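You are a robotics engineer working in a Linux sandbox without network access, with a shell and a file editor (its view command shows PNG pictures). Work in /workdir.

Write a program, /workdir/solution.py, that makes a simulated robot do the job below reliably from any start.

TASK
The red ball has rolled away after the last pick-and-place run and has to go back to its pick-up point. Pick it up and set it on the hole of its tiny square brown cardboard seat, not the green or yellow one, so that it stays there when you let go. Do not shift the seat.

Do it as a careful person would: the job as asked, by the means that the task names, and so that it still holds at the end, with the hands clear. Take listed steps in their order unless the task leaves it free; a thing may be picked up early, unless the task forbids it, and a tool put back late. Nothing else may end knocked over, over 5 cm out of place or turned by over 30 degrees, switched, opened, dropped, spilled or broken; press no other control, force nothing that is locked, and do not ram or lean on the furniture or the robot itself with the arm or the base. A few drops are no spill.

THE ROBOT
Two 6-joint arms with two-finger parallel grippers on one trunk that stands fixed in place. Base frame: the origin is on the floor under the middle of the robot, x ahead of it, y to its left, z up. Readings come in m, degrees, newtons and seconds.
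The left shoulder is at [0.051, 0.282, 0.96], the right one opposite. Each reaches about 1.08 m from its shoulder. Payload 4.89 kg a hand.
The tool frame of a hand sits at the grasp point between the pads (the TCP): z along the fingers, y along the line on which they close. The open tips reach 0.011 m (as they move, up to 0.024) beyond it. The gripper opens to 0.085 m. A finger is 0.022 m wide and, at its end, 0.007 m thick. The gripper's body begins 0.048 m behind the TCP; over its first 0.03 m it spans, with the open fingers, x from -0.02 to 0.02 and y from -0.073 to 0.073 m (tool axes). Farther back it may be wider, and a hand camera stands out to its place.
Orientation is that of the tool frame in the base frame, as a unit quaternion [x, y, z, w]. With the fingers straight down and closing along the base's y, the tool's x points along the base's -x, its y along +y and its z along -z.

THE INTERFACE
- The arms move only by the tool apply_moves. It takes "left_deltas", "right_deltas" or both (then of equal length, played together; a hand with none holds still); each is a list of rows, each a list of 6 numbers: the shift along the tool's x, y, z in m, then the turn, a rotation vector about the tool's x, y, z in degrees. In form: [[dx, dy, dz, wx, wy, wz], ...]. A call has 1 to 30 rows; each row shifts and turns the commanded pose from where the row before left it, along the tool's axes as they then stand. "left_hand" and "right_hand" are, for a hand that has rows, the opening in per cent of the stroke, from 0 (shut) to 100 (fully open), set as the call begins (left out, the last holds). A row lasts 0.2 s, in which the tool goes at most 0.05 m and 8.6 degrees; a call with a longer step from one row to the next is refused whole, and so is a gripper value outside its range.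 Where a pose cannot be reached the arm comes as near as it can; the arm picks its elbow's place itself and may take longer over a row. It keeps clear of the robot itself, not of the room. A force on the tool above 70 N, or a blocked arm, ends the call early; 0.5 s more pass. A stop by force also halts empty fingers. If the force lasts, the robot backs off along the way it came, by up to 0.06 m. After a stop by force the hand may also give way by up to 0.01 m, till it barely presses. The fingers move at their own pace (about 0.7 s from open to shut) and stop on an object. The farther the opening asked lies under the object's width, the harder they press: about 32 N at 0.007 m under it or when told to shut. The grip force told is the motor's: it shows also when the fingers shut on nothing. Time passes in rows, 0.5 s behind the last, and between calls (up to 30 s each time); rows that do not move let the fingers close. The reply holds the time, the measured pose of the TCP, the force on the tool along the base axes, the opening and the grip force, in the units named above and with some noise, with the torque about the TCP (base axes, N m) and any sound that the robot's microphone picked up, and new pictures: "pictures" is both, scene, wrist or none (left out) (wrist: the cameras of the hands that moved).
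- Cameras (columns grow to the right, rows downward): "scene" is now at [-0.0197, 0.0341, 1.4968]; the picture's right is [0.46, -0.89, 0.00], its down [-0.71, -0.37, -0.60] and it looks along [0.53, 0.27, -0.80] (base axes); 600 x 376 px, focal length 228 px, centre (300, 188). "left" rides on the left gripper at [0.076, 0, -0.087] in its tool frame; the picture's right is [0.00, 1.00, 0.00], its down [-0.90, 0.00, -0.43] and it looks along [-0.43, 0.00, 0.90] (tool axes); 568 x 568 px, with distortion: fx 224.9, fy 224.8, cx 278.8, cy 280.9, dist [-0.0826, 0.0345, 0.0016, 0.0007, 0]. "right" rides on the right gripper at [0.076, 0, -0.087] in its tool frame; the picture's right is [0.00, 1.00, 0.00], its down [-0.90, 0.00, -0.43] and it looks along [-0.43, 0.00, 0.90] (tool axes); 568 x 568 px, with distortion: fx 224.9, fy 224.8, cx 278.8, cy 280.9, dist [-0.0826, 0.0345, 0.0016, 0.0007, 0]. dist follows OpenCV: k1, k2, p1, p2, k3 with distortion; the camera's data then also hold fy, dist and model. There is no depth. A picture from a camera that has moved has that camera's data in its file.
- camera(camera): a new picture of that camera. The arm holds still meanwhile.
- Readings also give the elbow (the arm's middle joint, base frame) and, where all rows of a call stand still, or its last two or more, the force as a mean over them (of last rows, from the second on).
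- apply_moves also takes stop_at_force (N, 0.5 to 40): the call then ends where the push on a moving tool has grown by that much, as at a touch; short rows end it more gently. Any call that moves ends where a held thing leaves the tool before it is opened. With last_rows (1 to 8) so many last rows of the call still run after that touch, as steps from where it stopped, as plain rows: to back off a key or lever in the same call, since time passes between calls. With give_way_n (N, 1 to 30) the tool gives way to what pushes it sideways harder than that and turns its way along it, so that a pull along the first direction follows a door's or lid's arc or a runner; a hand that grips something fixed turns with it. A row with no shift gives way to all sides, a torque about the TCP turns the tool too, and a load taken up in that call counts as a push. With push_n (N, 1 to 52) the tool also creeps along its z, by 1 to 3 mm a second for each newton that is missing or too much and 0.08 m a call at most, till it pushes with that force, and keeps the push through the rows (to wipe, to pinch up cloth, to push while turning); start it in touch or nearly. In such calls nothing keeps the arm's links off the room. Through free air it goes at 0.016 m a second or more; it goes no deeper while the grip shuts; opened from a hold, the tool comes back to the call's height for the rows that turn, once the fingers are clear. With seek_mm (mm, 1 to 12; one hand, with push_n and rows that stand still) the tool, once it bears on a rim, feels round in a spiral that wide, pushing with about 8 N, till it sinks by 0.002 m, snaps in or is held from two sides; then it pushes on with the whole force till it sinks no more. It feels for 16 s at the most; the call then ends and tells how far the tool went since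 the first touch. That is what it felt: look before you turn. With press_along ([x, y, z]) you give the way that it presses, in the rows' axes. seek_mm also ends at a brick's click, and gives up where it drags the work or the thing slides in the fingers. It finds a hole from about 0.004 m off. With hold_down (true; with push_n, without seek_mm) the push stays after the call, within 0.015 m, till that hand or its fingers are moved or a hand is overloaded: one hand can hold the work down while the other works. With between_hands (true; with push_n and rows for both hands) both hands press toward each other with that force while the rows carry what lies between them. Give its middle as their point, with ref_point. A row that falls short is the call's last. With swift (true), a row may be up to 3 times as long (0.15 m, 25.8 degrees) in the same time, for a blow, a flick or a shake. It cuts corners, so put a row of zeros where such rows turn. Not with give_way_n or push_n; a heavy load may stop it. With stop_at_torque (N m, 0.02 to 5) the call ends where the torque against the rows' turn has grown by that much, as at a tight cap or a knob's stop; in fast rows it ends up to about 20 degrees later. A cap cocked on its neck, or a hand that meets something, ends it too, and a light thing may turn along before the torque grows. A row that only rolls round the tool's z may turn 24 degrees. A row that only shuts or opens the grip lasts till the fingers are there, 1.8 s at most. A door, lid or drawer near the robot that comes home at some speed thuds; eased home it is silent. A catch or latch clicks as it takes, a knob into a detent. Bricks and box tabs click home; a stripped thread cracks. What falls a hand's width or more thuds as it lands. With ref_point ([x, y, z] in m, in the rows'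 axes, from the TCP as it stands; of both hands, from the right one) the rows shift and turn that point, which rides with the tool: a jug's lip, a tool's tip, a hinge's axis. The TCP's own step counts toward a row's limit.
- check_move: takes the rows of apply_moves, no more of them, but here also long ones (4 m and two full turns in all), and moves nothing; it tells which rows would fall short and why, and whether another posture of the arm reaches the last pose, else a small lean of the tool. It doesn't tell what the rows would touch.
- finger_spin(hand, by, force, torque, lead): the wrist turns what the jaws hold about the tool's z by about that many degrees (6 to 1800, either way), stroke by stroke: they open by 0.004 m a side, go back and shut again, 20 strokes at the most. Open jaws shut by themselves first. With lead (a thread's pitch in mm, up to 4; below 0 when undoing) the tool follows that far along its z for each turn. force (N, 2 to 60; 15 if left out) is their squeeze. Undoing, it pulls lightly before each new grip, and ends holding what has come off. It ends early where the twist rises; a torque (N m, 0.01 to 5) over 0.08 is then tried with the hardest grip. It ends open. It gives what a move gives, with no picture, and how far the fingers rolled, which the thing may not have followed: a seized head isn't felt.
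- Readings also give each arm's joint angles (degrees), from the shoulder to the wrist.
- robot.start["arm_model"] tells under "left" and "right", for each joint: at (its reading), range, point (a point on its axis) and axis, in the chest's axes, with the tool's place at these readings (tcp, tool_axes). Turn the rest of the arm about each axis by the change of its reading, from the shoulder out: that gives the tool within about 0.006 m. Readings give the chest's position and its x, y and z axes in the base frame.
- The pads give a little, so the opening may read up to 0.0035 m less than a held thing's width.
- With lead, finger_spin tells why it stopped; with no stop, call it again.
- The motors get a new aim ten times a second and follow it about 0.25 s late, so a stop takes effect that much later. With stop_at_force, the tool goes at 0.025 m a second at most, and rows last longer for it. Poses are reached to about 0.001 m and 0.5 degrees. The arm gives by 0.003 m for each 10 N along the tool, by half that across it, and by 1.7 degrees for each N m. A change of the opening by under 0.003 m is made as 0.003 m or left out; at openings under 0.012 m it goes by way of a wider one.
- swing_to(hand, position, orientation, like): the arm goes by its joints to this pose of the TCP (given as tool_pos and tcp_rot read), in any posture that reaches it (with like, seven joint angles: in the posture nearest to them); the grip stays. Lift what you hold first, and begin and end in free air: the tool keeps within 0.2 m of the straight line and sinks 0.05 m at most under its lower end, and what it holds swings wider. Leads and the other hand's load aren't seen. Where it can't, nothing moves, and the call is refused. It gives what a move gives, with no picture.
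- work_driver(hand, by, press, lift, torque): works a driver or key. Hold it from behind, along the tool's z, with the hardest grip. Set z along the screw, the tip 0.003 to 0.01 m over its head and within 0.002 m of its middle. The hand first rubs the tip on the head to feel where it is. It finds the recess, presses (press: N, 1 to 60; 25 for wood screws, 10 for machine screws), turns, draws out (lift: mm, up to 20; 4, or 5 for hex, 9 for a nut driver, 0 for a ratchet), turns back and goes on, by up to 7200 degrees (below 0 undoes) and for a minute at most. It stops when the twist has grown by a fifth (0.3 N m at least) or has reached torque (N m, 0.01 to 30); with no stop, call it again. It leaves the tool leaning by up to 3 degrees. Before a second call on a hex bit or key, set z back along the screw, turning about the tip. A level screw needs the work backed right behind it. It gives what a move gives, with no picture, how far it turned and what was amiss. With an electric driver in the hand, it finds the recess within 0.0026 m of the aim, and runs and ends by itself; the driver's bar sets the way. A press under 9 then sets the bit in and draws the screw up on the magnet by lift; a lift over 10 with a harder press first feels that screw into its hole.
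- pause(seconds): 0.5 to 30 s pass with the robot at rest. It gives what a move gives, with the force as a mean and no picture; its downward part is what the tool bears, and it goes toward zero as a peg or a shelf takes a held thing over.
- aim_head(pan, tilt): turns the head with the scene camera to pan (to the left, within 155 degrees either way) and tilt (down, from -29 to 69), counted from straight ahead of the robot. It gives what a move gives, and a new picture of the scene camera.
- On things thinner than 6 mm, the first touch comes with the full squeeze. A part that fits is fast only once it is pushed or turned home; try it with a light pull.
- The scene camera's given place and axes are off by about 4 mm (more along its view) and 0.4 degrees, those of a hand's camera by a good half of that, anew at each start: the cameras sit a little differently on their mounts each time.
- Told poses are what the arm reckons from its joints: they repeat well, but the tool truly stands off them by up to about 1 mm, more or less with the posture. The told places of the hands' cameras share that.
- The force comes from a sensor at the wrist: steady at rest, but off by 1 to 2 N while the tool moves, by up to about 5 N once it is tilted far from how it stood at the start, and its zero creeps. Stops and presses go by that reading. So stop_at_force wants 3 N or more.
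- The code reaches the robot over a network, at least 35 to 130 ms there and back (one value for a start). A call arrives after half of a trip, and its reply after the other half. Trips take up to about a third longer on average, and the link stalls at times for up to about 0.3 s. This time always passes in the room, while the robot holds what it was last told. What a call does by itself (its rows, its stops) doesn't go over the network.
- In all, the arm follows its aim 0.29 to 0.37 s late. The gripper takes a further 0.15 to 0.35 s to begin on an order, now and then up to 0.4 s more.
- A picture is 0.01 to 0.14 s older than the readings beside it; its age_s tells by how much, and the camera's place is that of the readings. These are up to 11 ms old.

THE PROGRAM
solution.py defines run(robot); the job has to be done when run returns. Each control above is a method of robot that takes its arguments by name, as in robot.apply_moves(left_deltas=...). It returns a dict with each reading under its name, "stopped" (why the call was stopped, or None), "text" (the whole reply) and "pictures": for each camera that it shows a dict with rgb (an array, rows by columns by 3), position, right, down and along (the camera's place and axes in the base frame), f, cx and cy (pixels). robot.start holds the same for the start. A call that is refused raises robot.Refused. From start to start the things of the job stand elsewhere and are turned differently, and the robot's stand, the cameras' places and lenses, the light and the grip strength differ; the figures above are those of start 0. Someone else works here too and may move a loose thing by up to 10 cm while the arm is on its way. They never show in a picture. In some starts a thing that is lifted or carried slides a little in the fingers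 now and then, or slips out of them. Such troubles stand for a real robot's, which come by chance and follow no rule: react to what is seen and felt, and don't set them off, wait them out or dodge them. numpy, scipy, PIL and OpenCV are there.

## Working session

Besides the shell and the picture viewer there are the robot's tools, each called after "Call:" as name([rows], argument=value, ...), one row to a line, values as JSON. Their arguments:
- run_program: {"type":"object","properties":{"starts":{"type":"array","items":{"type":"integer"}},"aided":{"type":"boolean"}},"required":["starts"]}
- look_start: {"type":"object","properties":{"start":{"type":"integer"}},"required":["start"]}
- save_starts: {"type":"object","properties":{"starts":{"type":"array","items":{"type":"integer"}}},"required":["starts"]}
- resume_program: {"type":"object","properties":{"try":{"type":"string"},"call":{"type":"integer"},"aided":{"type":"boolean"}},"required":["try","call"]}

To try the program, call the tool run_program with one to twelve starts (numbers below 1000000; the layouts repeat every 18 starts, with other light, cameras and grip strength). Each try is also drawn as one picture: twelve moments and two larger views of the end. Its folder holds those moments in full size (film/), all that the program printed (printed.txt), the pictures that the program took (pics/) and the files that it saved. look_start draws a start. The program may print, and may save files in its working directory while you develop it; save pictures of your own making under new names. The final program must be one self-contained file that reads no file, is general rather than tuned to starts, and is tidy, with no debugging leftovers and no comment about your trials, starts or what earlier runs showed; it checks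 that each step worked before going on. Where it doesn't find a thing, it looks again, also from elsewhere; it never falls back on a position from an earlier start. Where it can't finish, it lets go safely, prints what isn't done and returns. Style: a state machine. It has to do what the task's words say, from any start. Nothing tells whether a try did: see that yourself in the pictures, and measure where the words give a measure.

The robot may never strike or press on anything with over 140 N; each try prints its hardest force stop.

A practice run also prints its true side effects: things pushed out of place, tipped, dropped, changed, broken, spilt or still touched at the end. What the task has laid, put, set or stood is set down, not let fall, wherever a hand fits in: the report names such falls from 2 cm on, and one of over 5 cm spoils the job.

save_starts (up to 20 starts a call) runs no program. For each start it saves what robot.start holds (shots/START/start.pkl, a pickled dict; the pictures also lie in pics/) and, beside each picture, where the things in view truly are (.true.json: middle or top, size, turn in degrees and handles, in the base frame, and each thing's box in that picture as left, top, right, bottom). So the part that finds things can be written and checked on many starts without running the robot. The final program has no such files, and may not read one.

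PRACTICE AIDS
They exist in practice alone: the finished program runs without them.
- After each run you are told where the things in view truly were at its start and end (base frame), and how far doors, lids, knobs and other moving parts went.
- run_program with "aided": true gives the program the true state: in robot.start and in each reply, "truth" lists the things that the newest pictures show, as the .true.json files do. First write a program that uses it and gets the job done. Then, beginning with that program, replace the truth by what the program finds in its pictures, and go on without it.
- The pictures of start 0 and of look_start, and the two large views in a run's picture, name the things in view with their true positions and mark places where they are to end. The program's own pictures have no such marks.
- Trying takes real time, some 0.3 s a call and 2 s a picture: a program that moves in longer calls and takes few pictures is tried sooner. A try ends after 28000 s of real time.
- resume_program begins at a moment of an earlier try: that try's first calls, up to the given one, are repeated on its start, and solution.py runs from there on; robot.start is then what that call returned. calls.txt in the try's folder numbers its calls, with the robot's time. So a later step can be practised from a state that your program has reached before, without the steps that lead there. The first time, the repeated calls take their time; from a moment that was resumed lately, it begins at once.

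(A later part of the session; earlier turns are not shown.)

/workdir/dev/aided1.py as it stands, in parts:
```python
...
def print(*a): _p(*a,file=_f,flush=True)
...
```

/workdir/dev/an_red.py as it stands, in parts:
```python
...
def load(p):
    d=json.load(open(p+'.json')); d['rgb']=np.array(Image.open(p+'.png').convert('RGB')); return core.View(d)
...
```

Call:
run_program(starts=[300,301,302,303,304,305,306,307,308])

```text
start 300: the program ran to its end; ended at 73 s after 43 calls; force stops 0; side effects: none; picture: runs/016_start300/film.png
truly, at the start (base frame, m): red ball middle [0.526, 0.066, 0.766], turned 33.0 degrees; brown ball seat top [0.916, 0.106, 0.757], turned -48.0 degrees; computer mouse middle [0.71, -0.125, 0.766], turned -98.0 degrees; right mouse button middle [0.732, -0.141, 0.774], slid to -0.0 (shut 0.0, open 0.001); left mouse button middle [0.736, -0.115, 0.774], slid to -0.0 (shut 0.0, open 0.001); mouse wheel middle [0.736, -0.128, 0.773], turned to 0.0 degrees (shut 0.0, open 360.0); cardboard chute middle [0.655, 0.044, 0.792], turned -90.0 degrees; lamp shade middle [0.626, 0.496, 1.127], turned to -0.0 degrees (shut 0.0, open -35.0); duct tape roll middle [0.782, 0.056, 0.777], turned -90.0 degrees; white power cable middle [0.76, 0.379, 0.753]; cardboard sheet middle [0.783, 0.123, 0.751], turned -92.0 degrees; mouse receiver plug middle [0.95, -0.075, 0.767], turned -22.0 degrees; binder clip middle [0.904, 0.054, 0.76], turned -70.0 degrees; binder clip jaw middle [0.905, 0.054, 0.761], turned to -0.0 degrees (shut 0.0, open 28.0); white card middle [0.897, 0.057, 0.753], turned -144.0 degrees; three-pin coupler middle [0.864, 0.31, 0.751], turned -50.0 degrees
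truly, at the end (base frame, m): red ball middle [0.916, 0.106, 0.773], turned 18.0 degrees; brown ball seat top [0.916, 0.106, 0.757], turned -48.0 degrees; duct tape roll middle [0.782, 0.056, 0.777], turned -90.0 degrees; cardboard chute middle [0.655, 0.044, 0.792], turned -90.0 degrees; cardboard sheet middle [0.783, 0.123, 0.751], turned -92.0 degrees; binder clip jaw middle [0.905, 0.054, 0.761], turned to -0.0 degrees (shut 0.0, open 28.0); binder clip middle [0.904, 0.054, 0.76], turned -70.0 degrees; white card middle [0.897, 0.057, 0.753], turned -144.0 degrees; brown ball seat middle [0.916, 0.106, 0.755], turned -48.0 degrees; upper clip handle middle [0.933, 0.064, 0.759], turned to -0.0 degrees (shut 0.0, open 145.0); lower clip handle middle [0.933, 0.064, 0.754], turned to 0.0 degrees (shut 0.0, open 176.0); monitor screen middle [1.04, 0.094, 0.95], turned to -0.0 degrees (shut 0.0, open 16.0); left mouse button middle [0.736, -0.115, 0.774], slid to -0.0 (shut 0.0, open 0.001); mouse wheel middle [0.736, -0.128, 0.773], turned to 0.0 degrees (shut 0.0, open 360.0); lamp shade middle [0.626, 0.496, 1.127], turned to -0.0 degrees (shut 0.0, open -35.0); computer mouse middle [0.71, -0.125, 0.766], turned -98.0 degrees
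truly, parts that move: right mouse button slides from 0 (shut) to 1 (open) mm: -0 at the start, -0 to -0 on the way, -0 at the end; left mouse button slides from 0 (shut) to 1 (open) mm: -0 at the start, -0 to -0 on the way, -0 at the end; mouse wheel turns from 0 (shut) to 360 (open) degrees: 0 at the start, 0 to 0 on the way, 0 at the end; lamp shade turns from 0 (shut) to -35 (open) degrees: -0 at the start, -0 to -0 on the way, -0 at the end; binder clip jaw turns from 0 (shut) to 28 (open) degrees: -0 at the start, -0 to -0 on the way, -0 at the end; upper clip handle turns from 0 (shut) to 145 (open) degrees: 0 at the start, 0 to 0 on the way, -0 at the end; lower clip handle turns from 0 (shut) to 176 (open) degrees: 0 at the start, 0 to 0 on the way, 0 at the end; monitor screen turns from 0 (shut) to 16 (open) degrees: -0 at the start, -0 to -0 on the way, -0 at the end
Done: the red ball rests on the hole of its seat.

start 301: the program ran to its end; ended at 73 s after 42 calls; force stops 0; side effects: none; picture: runs/016_start301/film.png
truly, at the start (base frame, m): red ball middle [0.561, -0.021, 0.766], turned -138.0 degrees; brown ball seat top [0.966, -0.044, 0.757], turned -48.0 degrees; right mouse button middle [0.782, -0.291, 0.774], slid to -0.0 (shut 0.0, open 0.001); mouse wheel middle [0.786, -0.278, 0.773], turned to 0.0 degrees (shut 0.0, open 360.0); computer mouse middle [0.76, -0.275, 0.766], turned -98.0 degrees; left mouse button middle [0.786, -0.265, 0.774], slid to -0.0 (shut 0.0, open 0.001); lamp shade middle [0.676, 0.346, 1.127], turned to -0.0 degrees (shut 0.0, open -35.0); cardboard chute middle [0.705, -0.106, 0.792], turned -90.0 degrees; duct tape roll middle [0.832, -0.094, 0.777], turned -90.0 degrees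; mouse receiver plug middle [1.0, -0.225, 0.767], turned -22.0 degrees; white power cable middle [0.81, 0.229, 0.753]; cross screwdriver middle [0.665, 0.52, 0.765], turned -87.0 degrees; beige computer lid middle [1.027, -0.184, 0.781], turned -112.0 degrees; monitor power button middle [1.065, -0.21, 0.834], slid to -0.0 (shut 0.0, open 0.002); binder clip middle [0.954, -0.096, 0.76], turned -70.0 degrees; cardboard sheet middle [0.833, -0.027, 0.751], turned -92.0 degrees
truly, at the end (base frame, m): red ball middle [0.966, -0.044, 0.773], turned -154.0 degrees; brown ball seat top [0.966, -0.044, 0.757], turned -48.0 degrees; duct tape roll middle [0.832, -0.094, 0.777], turned -90.0 degrees; cardboard chute middle [0.705, -0.106, 0.792], turned -90.0 degrees; cardboard sheet middle [0.833, -0.027, 0.751], turned -92.0 degrees; binder clip jaw middle [0.955, -0.096, 0.761], turned to -0.0 degrees (shut 0.0, open 28.0); white card middle [0.947, -0.093, 0.753], turned -144.0 degrees; binder clip middle [0.954, -0.096, 0.76], turned -70.0 degrees; brown ball seat middle [0.966, -0.044, 0.755], turned -48.0 degrees; upper clip handle middle [0.983, -0.085, 0.759], turned to -0.0 degrees (shut 0.0, open 145.0); lower clip handle middle [0.983, -0.085, 0.754], turned to 0.0 degrees (shut 0.0, open 176.0); monitor screen middle [1.089, -0.056, 0.95], turned to -0.0 degrees (shut 0.0, open 16.0); brown jumper wire middle [1.017, 0.11, 0.809]; red jumper wire middle [1.018, 0.114, 0.809]; left mouse button middle [0.786, -0.265, 0.774], slid to -0.0 (shut 0.0, open 0.001); red jumper wire middle [1.016, 0.086, 0.783]
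truly, parts that move: right mouse button slides from 0 (shut) to 1 (open) mm: -0 at the start, -0 to -0 on the way, -0 at the end; mouse wheel turns from 0 (shut) to 360 (open) degrees: 0 at the start, 0 to 0 on the way, 0 at the end; left mouse button slides from 0 (shut) to 1 (open) mm: -0 at the start, -0 to -0 on the way, -0 at the end; lamp shade turns from 0 (shut) to -35 (open) degrees: -0 at the start, -0 to -0 on the way, -0 at the end; monitor power button slides from 0 (shut) to 2 (open) mm: -0 at the start, -0 to -0 on the way, -0 at the end; binder clip jaw turns from 0 (shut) to 28 (open) degrees: -0 at the start, -0 to -0 on the way, -0 at the end; upper clip handle turns from 0 (shut) to 145 (open) degrees: 0 at the start, 0 to 0 on the way, -0 at the end; lower clip handle turns from 0 (shut) to 176 (open) degrees: 0 at the start, 0 to 0 on the way, 0 at the end
Done: the red ball rests on the hole of its seat.

start 302: the program ran to its end; ended at 78 s after 44 calls; force stops 0; side effects: work lamp was pushed out of place; mug was pushed out of place; lamp head was changed; lamp head is still touched; picture: runs/016_start302/film.png
truly, at the start (base frame, m): red ball middle [0.619, -0.1, 0.766], turned 78.0 degrees; brown ball seat top [0.966, -0.044, 0.757], turned -48.0 degrees; lamp shade middle [0.676, 0.346, 1.127], turned to -0.0 degrees (shut 0.0, open -35.0); white power cable middle [0.81, 0.229, 0.753]; right mouse button middle [0.782, -0.291, 0.774], slid to -0.0 (shut 0.0, open 0.001); mouse wheel middle [0.786, -0.278, 0.773], turned to 0.0 degrees (shut 0.0, open 360.0); computer mouse middle [0.76, -0.275, 0.766], turned -98.0 degrees; left mouse button middle [0.786, -0.265, 0.774], slid to -0.0 (shut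 0.0, open 0.001); marker pen middle [0.81, 0.4, 0.759], turned -20.0 degrees; lamp arm middle [0.843, 0.441, 1.189], turned to -0.0 degrees (shut 0.0, open 30.0); three-pin coupler middle [0.914, 0.16, 0.751], turned -50.0 degrees; white power plug middle [0.934, 0.164, 0.763], turned -125.0 degrees; three-pin plug middle [0.922, 0.151, 0.751], turned 40.0 degrees; cardboard sheet middle [0.833, -0.028, 0.751], turned -92.0 degrees; controller board middle [0.977, 0.155, 0.768], turned -35.0 degrees; cardboard chute middle [0.705, -0.106, 0.792], turned -90.0 degrees
truly, at the end (base frame, m): red ball middle [0.966, -0.044, 0.773], turned 71.0 degrees; brown ball seat top [0.966, -0.044, 0.757], turned -48.0 degrees; duct tape roll middle [0.832, -0.094, 0.777], turned -90.0 degrees; cardboard chute middle [0.705, -0.106, 0.792], turned -90.0 degrees; cardboard sheet middle [0.833, -0.028, 0.751], turned -92.0 degrees; binder clip jaw middle [0.955, -0.096, 0.761], turned to -0.0 degrees (shut 0.0, open 28.0); binder clip middle [0.954, -0.096, 0.76], turned -70.0 degrees; white card middle [0.947, -0.093, 0.753], turned -144.0 degrees; brown ball seat middle [0.966, -0.044, 0.755], turned -48.0 degrees; upper clip handle middle [0.983, -0.086, 0.759], turned to -0.0 degrees (shut 0.0, open 145.0); lower clip handle middle [0.983, -0.086, 0.754], turned to 0.0 degrees (shut 0.0, open 176.0); left mouse button middle [0.786, -0.265, 0.774], slid to -0.0 (shut 0.0, open 0.001); monitor screen middle [1.089, -0.056, 0.95], turned to -0.0 degrees (shut 0.0, open 16.0); computer mouse middle [0.76, -0.275, 0.766], turned -98.0 degrees; beige computer lid middle [1.026, -0.185, 0.781], turned -112.0 degrees; lamp arm middle [0.611, 0.516, 1.185], turned to 29.4 degrees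 (shut 0.0, open 30.0)
truly, parts that move: lamp shade turns from 0 (shut) to -35 (open) degrees: -0 at the start, -0 to 12.4 on the way, 12.4 at the end; right mouse button slides from 0 (shut) to 1 (open) mm: -0 at the start, -0 to -0 on the way, -0 at the end; mouse wheel turns from 0 (shut) to 360 (open) degrees: 0 at the start, 0 to 0 on the way, 0 at the end; left mouse button slides from 0 (shut) to 1 (open) mm: -0 at the start, -0 to -0 on the way, -0 at the end; lamp arm turns from 0 (shut) to 30 (open) degrees: -0 at the start, -0 to 30 on the way, 29.4 at the end; binder clip jaw turns from 0 (shut) to 28 (open) degrees: -0 at the start, -0 to -0 on the way, -0 at the end; upper clip handle turns from 0 (shut) to 145 (open) degrees: 0 at the start, 0 to 0 on the way, -0 at the end; lower clip handle turns from 0 (shut) to 176 (open) degrees: 0 at the start, 0 to 0 on the way, 0 at the end
Done: the red ball rests on the hole of its seat.

start 303: the program ran to its end; ended at 79 s after 43 calls; force stops 0; side effects: none; picture: runs/016_start303/film.png
truly, at the start (base frame, m): red ball middle [0.523, -0.062, 0.766], turned 142.0 degrees; brown ball seat top [0.916, 0.006, 0.757], turned -48.0 degrees; lamp shade middle [0.626, 0.396, 1.127], turned to -0.0 degrees (shut 0.0, open -35.0); cardboard chute middle [0.655, -0.056, 0.792], turned -90.0 degrees; computer mouse middle [0.71, -0.225, 0.766], turned -98.0 degrees; left mouse button middle [0.736, -0.215, 0.774], slid to -0.0 (shut 0.0, open 0.001); right mouse button middle [0.732, -0.241, 0.774], slid to -0.0 (shut 0.0, open 0.001); mouse wheel middle [0.736, -0.228, 0.773], turned to 0.0 degrees (shut 0.0, open 360.0); white power cable middle [0.76, 0.279, 0.753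]; duct tape roll middle [0.782, -0.044, 0.777], turned -90.0 degrees; lamp arm middle [0.793, 0.491, 1.189], turned to -0.0 degrees (shut 0.0, open 30.0); cardboard sheet middle [0.783, 0.023, 0.751], turned -92.0 degrees; marker pen middle [0.76, 0.45, 0.759], turned -20.0 degrees; three-pin coupler middle [0.864, 0.21, 0.751], turned -50.0 degrees
truly, at the end (base frame, m): red ball middle [0.916, 0.005, 0.773], turned 131.0 degrees; brown ball seat top [0.916, 0.005, 0.757], turned -48.0 degrees; duct tape roll middle [0.782, -0.044, 0.777], turned -90.0 degrees; cardboard chute middle [0.655, -0.056, 0.792], turned -90.0 degrees; cardboard sheet middle [0.783, 0.022, 0.751], turned -92.0 degrees; binder clip jaw middle [0.905, -0.046, 0.761], turned to -0.0 degrees (shut 0.0, open 28.0); binder clip middle [0.904, -0.046, 0.76], turned -70.0 degrees; white card middle [0.897, -0.043, 0.753], turned -144.0 degrees; lamp shade middle [0.626, 0.396, 1.127], turned to -0.0 degrees (shut 0.0, open -35.0); brown ball seat middle [0.916, 0.005, 0.755], turned -48.0 degrees; upper clip handle middle [0.933, -0.036, 0.759], turned to -0.0 degrees (shut 0.0, open 145.0); left mouse button middle [0.736, -0.215, 0.774], slid to -0.0 (shut 0.0, open 0.001); lower clip handle middle [0.933, -0.036, 0.754], turned to 0.0 degrees (shut 0.0, open 176.0); monitor screen middle [1.039, -0.006, 0.95], turned to -0.0 degrees (shut 0.0, open 16.0); mouse wheel middle [0.736, -0.228, 0.773], turned to 0.0 degrees (shut 0.0, open 360.0); computer mouse middle [0.71, -0.225, 0.766], turned -98.0 degrees
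truly, parts that move: lamp shade turns from 0 (shut) to -35 (open) degrees: -0 at the start, -0 to -0 on the way, -0 at the end; left mouse button slides from 0 (shut) to 1 (open) mm: -0 at the start, -0 to -0 on the way, -0 at the end; right mouse button slides from 0 (shut) to 1 (open) mm: -0 at the start, -0 to -0 on the way, -0 at the end; mouse wheel turns from 0 (shut) to 360 (open) degrees: 0 at the start, 0 to 0 on the way, 0 at the end; lamp arm turns from 0 (shut) to 30 (open) degrees: -0 at the start, -0 to -0 on the way, -0 at the end; binder clip jaw turns from 0 (shut) to 28 (open) degrees: -0 at the start, -0 to -0 on the way, -0 at the end; upper clip handle turns from 0 (shut) to 145 (open) degrees: 0 at the start, 0 to 0 on the way, -0 at the end; lower clip handle turns from 0 (shut) to 176 (open) degrees: 0 at the start, 0 to 0 on the way, 0 at the end
Done: the red ball rests on the hole of its seat.

start 304: the program ran to its end; ended at 73 s after 43 calls; force stops 0; side effects: none; picture: runs/016_start304/film.png
truly, at the start (base frame, m): red ball middle [0.565, 0.037, 0.766], turned 162.0 degrees; brown ball seat top [0.966, 0.056, 0.757], turned -48.0 degrees; lamp shade middle [0.676, 0.446, 1.127], turned to -0.0 degrees (shut 0.0, open -35.0); computer mouse middle [0.76, -0.175, 0.766], turned -98.0 degrees; right mouse button middle [0.782, -0.191, 0.774], slid to -0.0 (shut 0.0, open 0.001); mouse wheel middle [0.786, -0.178, 0.773], turned to 0.0 degrees (shut 0.0, open 360.0); left mouse button middle [0.786, -0.165, 0.774], slid to -0.0 (shut 0.0, open 0.001); cardboard chute middle [0.705, -0.006, 0.792], turned -90.0 degrees; duct tape roll middle [0.832, 0.006, 0.777], turned -90.0 degrees; white power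 cable middle [0.81, 0.329, 0.753]; marker pen middle [0.81, 0.5, 0.759], turned -20.0 degrees; mouse receiver plug middle [1.0, -0.125, 0.767], turned -22.0 degrees; cardboard sheet middle [0.833, 0.072, 0.751], turned -92.0 degrees; cross screwdriver middle [0.665, 0.62, 0.765], turned -87.0 degrees; yellow ball middle [0.75, 0.62, 0.77], turned -90.0 degrees; white card middle [0.947, 0.007, 0.753], turned -144.0 degrees
truly, at the end (base frame, m): red ball middle [0.966, 0.056, 0.773], turned 147.0 degrees; brown ball seat top [0.966, 0.056, 0.757], turned -48.0 degrees; duct tape roll middle [0.832, 0.006, 0.777], turned -90.0 degrees; cardboard chute middle [0.705, -0.006, 0.792], turned -90.0 degrees; cardboard sheet middle [0.833, 0.072, 0.751], turned -92.0 degrees; binder clip jaw middle [0.955, 0.004, 0.761], turned to -0.0 degrees (shut 0.0, open 28.0); white card middle [0.947, 0.007, 0.753], turned -144.0 degrees; binder clip middle [0.954, 0.004, 0.76], turned -70.0 degrees; brown ball seat middle [0.966, 0.056, 0.755], turned -48.0 degrees; upper clip handle middle [0.983, 0.014, 0.759], turned to -0.0 degrees (shut 0.0, open 145.0); lower clip handle middle [0.983, 0.014, 0.754], turned to 0.0 degrees (shut 0.0, open 176.0); monitor screen middle [1.09, 0.044, 0.95], turned to -0.0 degrees (shut 0.0, open 16.0); left mouse button middle [0.786, -0.165, 0.774], slid to -0.0 (shut 0.0, open 0.001); mouse wheel middle [0.786, -0.178, 0.773], turned to 0.0 degrees (shut 0.0, open 360.0); computer mouse middle [0.76, -0.175, 0.766], turned -98.0 degrees; right mouse button middle [0.782, -0.191, 0.774], slid to -0.0 (shut 0.0, open 0.001)
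truly, parts that move: lamp shade turns from 0 (shut) to -35 (open) degrees: -0 at the start, -0 to -0 on the way, -0 at the end; right mouse button slides from 0 (shut) to 1 (open) mm: -0 at the start, -0 to -0 on the way, -0 at the end; mouse wheel turns from 0 (shut) to 360 (open) degrees: 0 at the start, 0 to 0 on the way, 0 at the end; left mouse button slides from 0 (shut) to 1 (open) mm: -0 at the start, -0 to -0 on the way, -0 at the end; binder clip jaw turns from 0 (shut) to 28 (open) degrees: -0 at the start, -0 to -0 on the way, -0 at the end; upper clip handle turns from 0 (shut) to 145 (open) degrees: 0 at the start, 0 to 0 on the way, -0 at the end; lower clip handle turns from 0 (shut) to 176 (open) degrees: 0 at the start, 0 to 0 on the way, 0 at the end; monitor screen turns from 0 (shut) to 16 (open) degrees: -0 at the start, -0 to -0 on the way, -0 at the end
Done: the red ball rests on the hole of its seat.

start 305: the program ran to its end; ended at 70 s after 41 calls; force stops 0; side effects: none; picture: runs/016_start305/film.png
truly, at the start (base frame, m): red ball middle [0.564, 0.028, 0.766], turned 129.0 degrees; brown ball seat top [0.966, 0.056, 0.757], turned -48.0 degrees; lamp shade middle [0.676, 0.446, 1.127], turned to -0.0 degrees (shut 0.0, open -35.0); cardboard chute middle [0.705, -0.006, 0.792], turned -90.0 degrees; white power cable middle [0.81, 0.329, 0.753]; computer mouse middle [0.76, -0.175, 0.766], turned -98.0 degrees; left mouse button middle [0.786, -0.165, 0.774], slid to -0.0 (shut 0.0, open 0.001); right mouse button middle [0.782, -0.191, 0.774], slid to -0.0 (shut 0.0, open 0.001); mouse wheel middle [0.786, -0.178, 0.773], turned to 0.0 degrees (shut 0.0, open 360.0); cardboard sheet middle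 [0.833, 0.072, 0.751], turned -92.0 degrees; three-pin coupler middle [0.914, 0.26, 0.751], turned -50.0 degrees; duct tape roll middle [0.832, 0.006, 0.777], turned -90.0 degrees; three-pin plug middle [0.922, 0.251, 0.751], turned 40.0 degrees; white power plug middle [0.934, 0.264, 0.763], turned -125.0 degrees; marker pen middle [0.81, 0.5, 0.759], turned -20.0 degrees; controller board middle [0.977, 0.255, 0.768], turned -35.0 degrees
truly, at the end (base frame, m): red ball middle [0.966, 0.056, 0.773], turned 116.0 degrees; brown ball seat top [0.966, 0.056, 0.757], turned -48.0 degrees; duct tape roll middle [0.832, 0.006, 0.777], turned -90.0 degrees; cardboard chute middle [0.705, -0.006, 0.792], turned -90.0 degrees; cardboard sheet middle [0.833, 0.072, 0.751], turned -92.0 degrees; binder clip jaw middle [0.955, 0.004, 0.761], turned to -0.0 degrees (shut 0.0, open 28.0); white card middle [0.947, 0.007, 0.753], turned -144.0 degrees; binder clip middle [0.954, 0.004, 0.76], turned -70.0 degrees; brown ball seat middle [0.966, 0.056, 0.755], turned -48.0 degrees; upper clip handle middle [0.983, 0.014, 0.759], turned to -0.0 degrees (shut 0.0, open 145.0); lower clip handle middle [0.983, 0.014, 0.754], turned to 0.0 degrees (shut 0.0, open 176.0); monitor screen middle [1.09, 0.044, 0.95], turned to -0.0 degrees (shut 0.0, open 16.0); left mouse button middle [0.786, -0.165, 0.774], slid to -0.0 (shut 0.0, open 0.001); mouse wheel middle [0.786, -0.178, 0.773], turned to 0.0 degrees (shut 0.0, open 360.0); computer mouse middle [0.76, -0.175, 0.766], turned -98.0 degrees; right mouse button middle [0.782, -0.191, 0.774], slid to -0.0 (shut 0.0, open 0.001)
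truly, parts that move: lamp shade turns from 0 (shut) to -35 (open) degrees: -0 at the start, -0 to -0 on the way, -0 at the end; left mouse button slides from 0 (shut) to 1 (open) mm: -0 at the start, -0 to -0 on the way, -0 at the end; right mouse button slides from 0 (shut) to 1 (open) mm: -0 at the start, -0 to -0 on the way, -0 at the end; mouse wheel turns from 0 (shut) to 360 (open) degrees: 0 at the start, 0 to 0 on the way, 0 at the end; binder clip jaw turns from 0 (shut) to 28 (open) degrees: -0 at the start, -0 to -0 on the way, -0 at the end; upper clip handle turns from 0 (shut) to 145 (open) degrees: 0 at the start, 0 to 0 on the way, -0 at the end; lower clip handle turns from 0 (shut) to 176 (open) degrees: 0 at the start, 0 to 0 on the way, 0 at the end; monitor screen turns from 0 (shut) to 16 (open) degrees: -0 at the start, -0 to -0 on the way, -0 at the end
Done: the red ball rests on the hole of its seat.

start 306: the program ran to its end; ended at 73 s after 41 calls; force stops 0; side effects: none; picture: runs/016_start306/film.png
truly, at the start (base frame, m): red ball middle [0.577, -0.007, 0.766], turned -15.0 degrees; brown ball seat top [0.916, 0.056, 0.757], turned -48.0 degrees; lamp shade middle [0.626, 0.446, 1.127], turned to -0.0 degrees (shut 0.0, open -35.0); right mouse button middle [0.732, -0.191, 0.774], slid to -0.0 (shut 0.0, open 0.001); mouse wheel middle [0.736, -0.178, 0.773], turned to 0.0 degrees (shut 0.0, open 360.0); left mouse button middle [0.736, -0.165, 0.774], slid to -0.0 (shut 0.0, open 0.001); computer mouse middle [0.71, -0.175, 0.766], turned -98.0 degrees; cardboard chute middle [0.655, -0.006, 0.792], turned -90.0 degrees; duct tape roll middle [0.782, 0.006, 0.777], turned -90.0 degrees;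 mouse receiver plug middle [0.95, -0.125, 0.767], turned -22.0 degrees; white power cable middle [0.76, 0.329, 0.753]; monitor power button middle [1.015, -0.11, 0.834], slid to -0.0 (shut 0.0, open 0.002); beige computer lid middle [0.976, -0.085, 0.781], turned -112.0 degrees; green mini computer middle [0.976, -0.085, 0.763], turned -112.0 degrees; marker pen middle [0.76, 0.5, 0.759], turned -20.0 degrees; binder clip middle [0.904, 0.004, 0.76], turned -70.0 degrees
truly, at the end (base frame, m): red ball middle [0.915, 0.056, 0.773], turned -25.0 degrees; brown ball seat top [0.915, 0.056, 0.757], turned -48.0 degrees; duct tape roll middle [0.782, 0.006, 0.777], turned -90.0 degrees; cardboard chute middle [0.655, -0.006, 0.792], turned -90.0 degrees; cardboard sheet middle [0.783, 0.072, 0.751], turned -92.0 degrees; binder clip jaw middle [0.905, 0.004, 0.761], turned to -0.0 degrees (shut 0.0, open 28.0); binder clip middle [0.904, 0.004, 0.76], turned -70.0 degrees; white card middle [0.897, 0.007, 0.753], turned -144.0 degrees; brown ball seat middle [0.915, 0.056, 0.755], turned -48.0 degrees; upper clip handle middle [0.933, 0.014, 0.759], turned to -0.0 degrees (shut 0.0, open 145.0); left mouse button middle [0.736, -0.165, 0.774], slid to -0.0 (shut 0.0, open 0.001); lower clip handle middle [0.933, 0.014, 0.754], turned to 0.0 degrees (shut 0.0, open 176.0); lamp shade middle [0.626, 0.446, 1.127], turned to -0.0 degrees (shut 0.0, open -35.0); mouse wheel middle [0.736, -0.178, 0.773], turned to 0.0 degrees (shut 0.0, open 360.0); monitor screen middle [1.04, 0.044, 0.95], turned to -0.0 degrees (shut 0.0, open 16.0); computer mouse middle [0.71, -0.175, 0.766], turned -98.0 degrees
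truly, parts that move: lamp shade turns from 0 (shut) to -35 (open) degrees: -0 at the start, -0 to -0 on the way, -0 at the end; right mouse button slides from 0 (shut) to 1 (open) mm: -0 at the start, -0 to -0 on the way, -0 at the end; mouse wheel turns from 0 (shut) to 360 (open) degrees: 0 at the start, 0 to 0 on the way, 0 at the end; left mouse button slides from 0 (shut) to 1 (open) mm: -0 at the start, -0 to -0 on the way, -0 at the end; monitor power button slides from 0 (shut) to 2 (open) mm: -0 at the start, -0 to -0 on the way, -0 at the end; binder clip jaw turns from 0 (shut) to 28 (open) degrees: -0 at the start, -0 to -0 on the way, -0 at the end; upper clip handle turns from 0 (shut) to 145 (open) degrees: 0 at the start, 0 to 0 on the way, -0 at the end; lower clip handle turns from 0 (shut) to 176 (open) degrees: 0 at the start, 0 to 0 on the way, 0 at the end
Done: the red ball rests on the hole of its seat.

start 307: the program ran to its end; ended at 76 s after 42 calls; force stops 0; side effects: none; picture: runs/016_start307/film.png
truly, at the start (base frame, m): red ball middle [0.591, -0.004, 0.766], turned 10.0 degrees; brown ball seat top [0.916, -0.044, 0.757], turned -48.0 degrees; lamp shade middle [0.626, 0.346, 1.127], turned to -0.0 degrees (shut 0.0, open -35.0); right mouse button middle [0.732, -0.291, 0.774], slid to -0.0 (shut 0.0, open 0.001); mouse wheel middle [0.736, -0.278, 0.773], turned to 0.0 degrees (shut 0.0, open 360.0); computer mouse middle [0.71, -0.275, 0.766], turned -98.0 degrees; left mouse button middle [0.736, -0.265, 0.774], slid to -0.0 (shut 0.0, open 0.001); cardboard chute middle [0.655, -0.106, 0.792], turned -90.0 degrees; duct tape roll middle [0.782, -0.094, 0.777], turned -90.0 degrees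; lamp arm middle [0.793, 0.441, 1.189], turned to -0.0 degrees (shut 0.0, open 30.0); white power cable middle [0.76, 0.229, 0.753]; mouse receiver plug middle [0.95, -0.225, 0.767], turned -22.0 degrees; monitor power button middle [1.015, -0.21, 0.834], slid to -0.0 (shut 0.0, open 0.002); beige computer lid middle [0.977, -0.184, 0.781], turned -112.0 degrees; marker pen middle [0.76, 0.4, 0.759], turned -20.0 degrees; binder clip middle [0.904, -0.096, 0.76], turned -70.0 degrees
truly, at the end (base frame, m): red ball middle [0.916, -0.044, 0.773], turned -4.0 degrees; brown ball seat top [0.916, -0.044, 0.757], turned -48.0 degrees; duct tape roll middle [0.782, -0.094, 0.777], turned -90.0 degrees; cardboard chute middle [0.655, -0.106, 0.792], turned -90.0 degrees; cardboard sheet middle [0.783, -0.027, 0.751], turned -92.0 degrees; lamp shade middle [0.626, 0.346, 1.127], turned to -0.0 degrees (shut 0.0, open -35.0); binder clip jaw middle [0.905, -0.096, 0.761], turned to -0.0 degrees (shut 0.0, open 28.0); white card middle [0.897, -0.093, 0.753], turned -144.0 degrees; binder clip middle [0.904, -0.096, 0.76], turned -70.0 degrees; brown ball seat middle [0.916, -0.044, 0.755], turned -48.0 degrees; upper clip handle middle [0.933, -0.085, 0.759], turned to -0.0 degrees (shut 0.0, open 145.0); lower clip handle middle [0.933, -0.085, 0.754], turned to 0.0 degrees (shut 0.0, open 176.0); monitor screen middle [1.039, -0.056, 0.95], turned to -0.0 degrees (shut 0.0, open 16.0); brown jumper wire middle [0.967, 0.11, 0.809]; red jumper wire middle [0.968, 0.114, 0.809]; red jumper wire middle [0.966, 0.086, 0.783]
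truly, parts that move: lamp shade turns from 0 (shut) to -35 (open) degrees: -0 at the start, -0 to -0 on the way, -0 at the end; right mouse button slides from 0 (shut) to 1 (open) mm: -0 at the start, -0 to -0 on the way, -0 at the end; mouse wheel turns from 0 (shut) to 360 (open) degrees: 0 at the start, 0 to 0 on the way, 0 at the end; left mouse button slides from 0 (shut) to 1 (open) mm: -0 at the start, -0 to -0 on the way, -0 at the end; lamp arm turns from 0 (shut) to 30 (open) degrees: -0 at the start, -0 to -0 on the way, -0 at the end; monitor power button slides from 0 (shut) to 2 (open) mm: -0 at the start, -0 to -0 on the way, -0 at the end; binder clip jaw turns from 0 (shut) to 28 (open) degrees: -0 at the start, -0 to -0 on the way, -0 at the end; upper clip handle turns from 0 (shut) to 145 (open) degrees: 0 at the start, 0 to 0 on the way, -0 at the end
Done: the red ball rests on the hole of its seat.

start 308: the program ran to its end; ended at 87 s after 50 calls; force stops 0; side effects: none; picture: runs/016_start308/film.png
truly, at the start (base frame, m): red ball middle [0.669, 0.049, 0.766], turned -149.0 degrees; brown ball seat top [1.016, 0.056, 0.757], turned -48.0 degrees; lamp shade middle [0.726, 0.446, 1.127], turned to -0.0 degrees (shut 0.0, open -35.0); cardboard chute middle [0.755, -0.006, 0.792], turned -90.0 degrees; computer mouse middle [0.81, -0.175, 0.766], turned -98.0 degrees; left mouse button middle [0.836, -0.165, 0.774], slid to -0.0 (shut 0.0, open 0.001); right mouse button middle [0.832, -0.191, 0.774], slid to -0.0 (shut 0.0, open 0.001); mouse wheel middle [0.836, -0.178, 0.773], turned to 0.0 degrees (shut 0.0, open 360.0); white power cable middle [0.86, 0.329, 0.753]; cross screwdriver middle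 [0.715, 0.62, 0.765], turned -87.0 degrees; lamp arm middle [0.893, 0.541, 1.189], turned to -0.0 degrees (shut 0.0, open 30.0); marker pen middle [0.86, 0.5, 0.759], turned -20.0 degrees; duct tape roll middle [0.882, 0.006, 0.777], turned -90.0 degrees; yellow ball middle [0.8, 0.62, 0.77], turned -90.0 degrees
truly, at the end (base frame, m): red ball middle [1.016, 0.056, 0.773], turned -138.0 degrees; brown ball seat top [1.016, 0.056, 0.757], turned -48.0 degrees; duct tape roll middle [0.882, 0.006, 0.777], turned -90.0 degrees; cardboard chute middle [0.755, -0.006, 0.792], turned -90.0 degrees; cardboard sheet middle [0.883, 0.072, 0.751], turned -92.0 degrees; binder clip jaw middle [1.005, 0.004, 0.761], turned to -0.0 degrees (shut 0.0, open 28.0); white card middle [0.997, 0.007, 0.753], turned -144.0 degrees; binder clip middle [1.004, 0.004, 0.76], turned -70.0 degrees; brown ball seat middle [1.016, 0.056, 0.755], turned -48.0 degrees; upper clip handle middle [1.033, 0.014, 0.759], turned to -0.0 degrees (shut 0.0, open 145.0); lower clip handle middle [1.033, 0.014, 0.754], turned to 0.0 degrees (shut 0.0, open 176.0); monitor screen middle [1.14, 0.044, 0.95], turned to -0.0 degrees (shut 0.0, open 16.0); left mouse button middle [0.836, -0.165, 0.774], slid to -0.0 (shut 0.0, open 0.001); brown jumper wire middle [1.068, 0.21, 0.809]; mouse wheel middle [0.836, -0.178, 0.773], turned to 0.0 degrees (shut 0.0, open 360.0); red jumper wire middle [1.066, 0.185, 0.783]
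truly, parts that move: lamp shade turns from 0 (shut) to -35 (open) degrees: -0 at the start, -0 to -0 on the way, -0 at the end; left mouse button slides from 0 (shut) to 1 (open) mm: -0 at the start, -0 to -0 on the way, -0 at the end; right mouse button slides from 0 (shut) to 1 (open) mm: -0 at the start, -0 to -0 on the way, -0 at the end; mouse wheel turns from 0 (shut) to 360 (open) degrees: 0 at the start, 0 to 0 on the way, 0 at the end; lamp arm turns from 0 (shut) to 30 (open) degrees: -0 at the start, -0 to -0 on the way, -0 at the end; binder clip jaw turns from 0 (shut) to 28 (open) degrees: -0 at the start, -0 to -0 on the way, -0 at the end; upper clip handle turns from 0 (shut) to 145 (open) degrees: 0 at the start, 0 to 0 on the way, -0 at the end; lower clip handle turns from 0 (shut) to 176 (open) degrees: 0 at the start, 0 to 0 on the way, 0 at the end
Done: the red ball rests on the hole of its seat.
```

View /workdir/runs/016_start302/film.png

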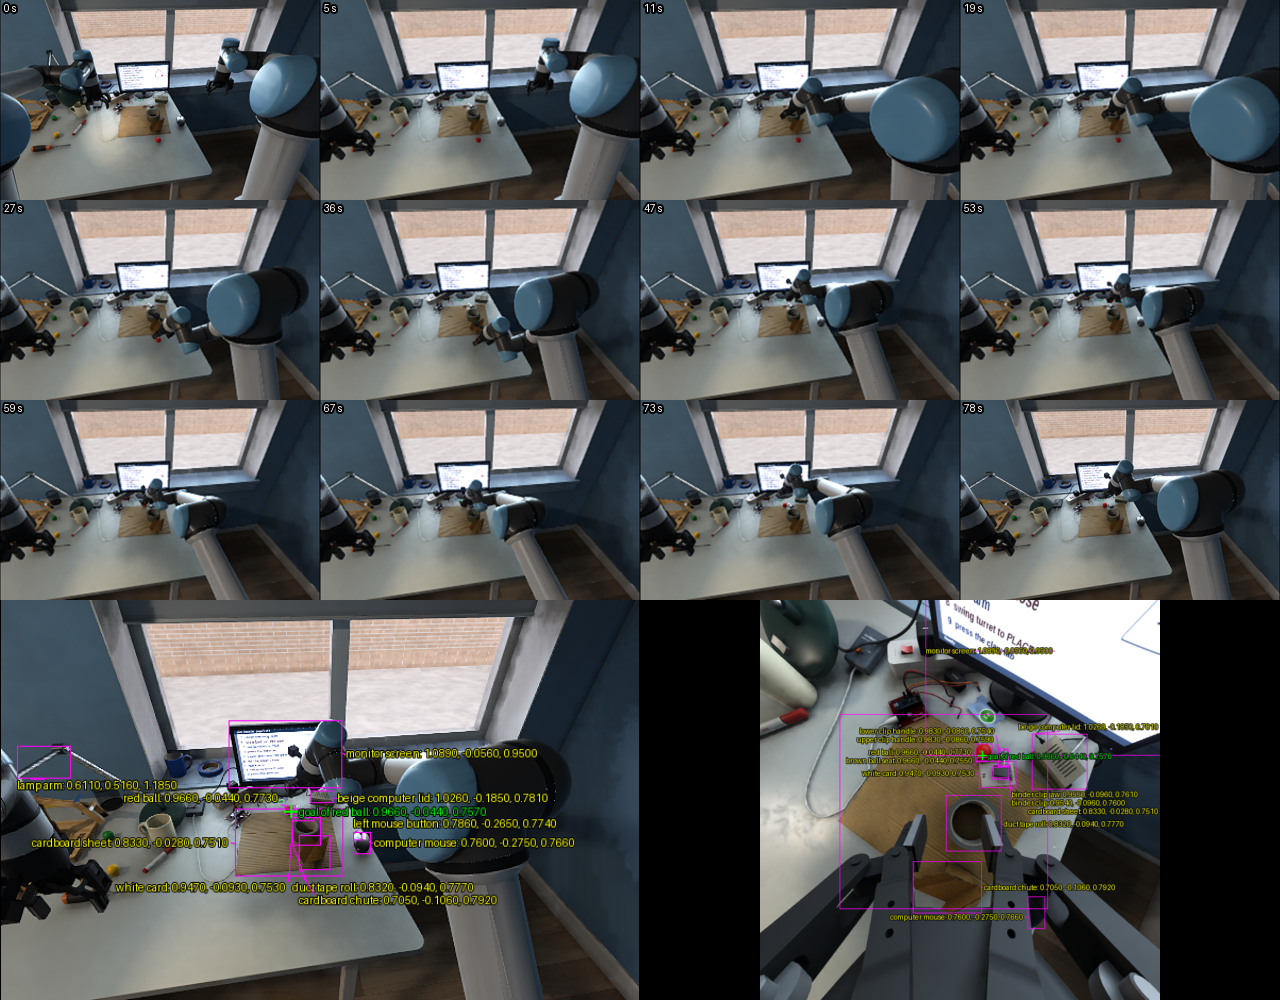

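```bash
cd /workdir && head -14 runs/016_start302/calls.txt; ls runs/016_start302/film; cat runs/016_start302/pics/000_left.json | cut -c1-200; echo; for d in runs/*; do python - "$d" <<'E'
import json,sys
d=sys.argv[1]
try:
    j=json.load(open(d+'/pics/000_left.json')); k=json.load(open(d+'/pics/000_right.json')); n=int(d.split('start')[1]); print(n%18,n,[round(x,2) for x in j['position']],[round(x,2) for x in k['position']])
except Exception as e: pass
E
done | sort -n -k1,1 -k2,2 -u
```

```text
1 0.1 s camera
2 0.3 s camera
3 3.3 s apply_moves
4 5.1 s apply_moves
5 10.0 s apply_moves
6 10.1 s camera
7 11.4 s apply_moves
8 11.5 s camera
9 18.7 s apply_moves
10 23.2 s apply_moves
11 23.3 s camera
12 26.8 s apply_moves
13 26.9 s camera
14 29.1 s apply_moves
00_0s.png
01_5s.png
02_11s.png
03_19s.png
04_27s.png
05_36s.png
06_47s.png
07_53s.png
08_59s.png
09_67s.png
10_73s.png
11_78s.png
{"position": [0.6104, 0.2095, 1.0886], "right": [0.0012, 1.0, -0.001], "down": [0.9025, -0.0007, 0.4306], "along": [0.4306, -0.0015, -0.9025], "f": 224.9, "cx": 278.8, "cy": 280.9, "fy": 224.8, "dist"

0 0 [0.54, 0.25, 1.15] [0.66, -0.28, 1.05]
0 108 [0.44, 0.22, 1.09] [0.6, -0.27, 1.1]
0 306 [0.47, 0.3, 1.15] [0.62, -0.29, 1.08]
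1 1 [0.44, 0.21, 1.05] [0.56, -0.29, 1.13]
1 109 [0.42, 0.25, 1.14] [0.52, -0.27, 1.11]
1 307 [0.44, 0.21, 1.15] [0.57, -0.38, 1.07]
2 2 [0.44, 0.22, 1.14] [0.55, -0.28, 1.06]
2 20 [0.52, 0.34, 1.05] [0.48, -0.22, 1.05]
2 110 [0.45, 0.29, 1.09] [0.58, -0.22, 1.15]
2 200 [0.55, 0.32, 1.15] [0.57, -0.25, 1.15]
2 308 [0.48, 0.34, 1.11] [0.47, -0.13, 1.11]
3 3 [0.48, 0.11, 1.07] [0.55, -0.42, 1.1]
3 111 [0.53, 0.15, 1.05] [0.47, -0.3, 1.12]
3 201 [0.56, 0.15, 1.08] [0.46, -0.27, 1.05]
4 4 [0.56, 0.22, 1.13] [0.45, -0.19, 1.12]
4 202 [0.54, 0.24, 1.06] [0.57, -0.33, 1.15]
5 5 [0.47, 0.24, 1.08] [0.53, -0.26, 1.06]
5 23 [0.44, 0.29, 1.07] [0.45, -0.19, 1.14]
5 203 [0.48, 0.23, 1.14] [0.48, -0.24, 1.08]
6 6 [0.55, 0.2, 1.12] [0.54, -0.33, 1.14]
6 204 [0.43, 0.23, 1.05] [0.51, -0.29, 1.13]
7 25 [0.41, 0.28, 1.06] [0.52, -0.17, 1.05]
7 205 [0.43, 0.25, 1.12] [0.57, -0.23, 1.06]
8 8 [0.51, 0.33, 1.16] [0.57, -0.18, 1.11]
8 206 [0.51, 0.34, 1.07] [0.49, -0.2, 1.14]
9 9 [0.46, 0.17, 1.06] [0.49, -0.35, 1.14]
9 207 [0.38, 0.12, 1.15] [0.56, -0.37, 1.05]
10 28 [0.47, 0.13, 1.1] [0.53, -0.32, 1.15]
10 100 [0.47, 0.13, 1.16] [0.46, -0.28, 1.1]
10 208 [0.52, 0.15, 1.12] [0.6, -0.43, 1.08]
11 29 [0.46, 0.18, 1.05] [0.57, -0.25, 1.1]
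11 101 [0.53, 0.23, 1.14] [0.54, -0.22, 1.14]
11 209 [0.48, 0.26, 1.07] [0.65, -0.33, 1.05]
12 30 [0.48, 0.25, 1.08] [0.62, -0.22, 1.07]
12 102 [0.5, 0.33, 1.13] [0.56, -0.21, 1.13]
12 300 [0.47, 0.26, 1.06] [0.55, -0.12, 1.06]
13 13 [0.44, 0.21, 1.07] [0.55, -0.35, 1.08]
13 103 [0.43, 0.24, 1.06] [0.48, -0.24, 1.06]
13 301 [0.43, 0.24, 1.07] [0.63, -0.36, 1.05]
14 32 [0.56, 0.14, 1.13] [0.54, -0.27, 1.09]
14 104 [0.51, 0.19, 1.12] [0.56, -0.26, 1.14]
14 302 [0.61, 0.21, 1.09] [0.6, -0.44, 1.12]
15 33 [0.44, 0.22, 1.09] [0.49, -0.3, 1.09]
15 105 [0.55, 0.2, 1.05] [0.62, -0.4, 1.06]
15 303 [0.45, 0.21, 1.12] [0.45, -0.19, 1.13]
16 34 [0.42, 0.27, 1.1] [0.45, -0.2, 1.1]
16 106 [0.56, 0.24, 1.08] [0.59, -0.2, 1.07]
16 304 [0.52, 0.34, 1.14] [0.58, -0.23, 1.06]
17 35 [0.5, 0.29, 1.08] [0.46, -0.16, 1.11]
17 107 [0.54, 0.27, 1.06] [0.46, -0.18, 1.1]
17 305 [0.56, 0.24, 1.08] [0.47, -0.14, 1.08]
```

Call:
save_starts(starts=[302,32,104,200,306,20,304,308,109,307,9,207])

```text
shots/302: start.pkl, pics/000_scene.true.json, pics/000_right.true.json, pics/000_left.true.json
shots/32: start.pkl, pics/000_scene.true.json, pics/000_right.true.json, pics/000_left.true.json
shots/104: start.pkl, pics/000_scene.true.json, pics/000_right.true.json, pics/000_left.true.json
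shots/200: start.pkl, pics/000_scene.true.json, pics/000_right.true.json, pics/000_left.true.json
shots/306: start.pkl, pics/000_scene.true.json, pics/000_right.true.json, pics/000_left.true.json
shots/20: start.pkl, pics/000_scene.true.json, pics/000_right.true.json, pics/000_left.true.json
shots/304: start.pkl, pics/000_scene.true.json, pics/000_right.true.json, pics/000_left.true.json
shots/308: start.pkl, pics/000_scene.true.json, pics/000_right.true.json, pics/000_left.true.json
shots/109: start.pkl, pics/000_scene.true.json, pics/000_right.true.json, pics/000_left.true.json
shots/307: start.pkl, pics/000_scene.true.json, pics/000_right.true.json, pics/000_left.true.json
shots/9: start.pkl, pics/000_scene.true.json, pics/000_right.true.json, pics/000_left.true.json
shots/207: start.pkl, pics/000_scene.true.json, pics/000_right.true.json, pics/000_left.true.json
```

```bash
cd /workdir && python - <<'E'
from PIL import Image
a=Image.open('runs/016_start302/pics/000_scene.png').convert('RGB').crop((0,60,300,260)).resize((900,600),Image.BICUBIC)
b=Image.open('runs/016_start302/pics/000_left.png').convert('RGB').resize((600,600))
im=Image.new('RGB',(1500,600)); im.paste(a,(0,0)); im.paste(b,(900,0)); im.save('/tmp/v.png')
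import json
seen=set()
for s in range(18):
 for n in ('scene','left','right'):
  T=json.load(open(f'shots/{s}/pics/000_{n}.true.json'))['things']
  seat=[t for t in T if t['name']=='brown ball seat' and 'top' in t]
  for t in T:
    c=t.get('centre')
    if c and seat and t['name'] not in seen and (c[2]>0.8 or 'lamp' in t['name'] or 'mug' in t['name']):
        seen.add(t['name']); print(s,seat[0]['top'],{k:v for k,v in t.items() if k!='box'})
E
```

```text
0 [0.916, 0.056, 0.757] {'name': 'lamp shade', 'centre': [0.626, 0.446, 1.127], 'handles': [[0.617, 0.467, 1.155]], 'moves': 'turns', 'axis': [-0.93, -0.37, 0.0], 'pivot': [0.611, 0.483, 1.177], 'now': -0.0, 'shut_open': [0.0, -35.0]}
0 [0.916, 0.056, 0.757] {'name': 'lamp arm', 'centre': [0.793, 0.541, 1.189], 'handles': [[0.73, 0.521, 1.185]], 'moves': 'turns', 'axis': [-0.3, 0.95, 0.0], 'pivot': [0.95, 0.59, 1.2], 'now': -0.0, 'shut_open': [0.0, 30.0]}
6 [0.866, 0.006, 0.757] {'name': 'brown jumper wire', 'centre': [0.918, 0.16, 0.809], 'corners': [[0.956, 0.129, 0.755], [0.9, 0.211, 0.8], [0.9, 0.211, 0.797], [0.929, 0.13, 0.797]], 'top_z': 0.846}
6 [0.866, 0.006, 0.757] {'name': 'red jumper wire', 'centre': [0.918, 0.164, 0.809], 'corners': [[0.955, 0.132, 0.755], [0.9, 0.214, 0.8], [0.9, 0.214, 0.8], [0.93, 0.133, 0.796]], 'top_z': 0.846}
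11 [0.916, 0.006, 0.757] {'name': 'monitor power button', 'centre': [1.015, -0.16, 0.834], 'moves': 'slides', 'axis': [1.0, -0.06, 0.03], 'now': -0.0, 'shut_open': [0.0, 0.002]}
```

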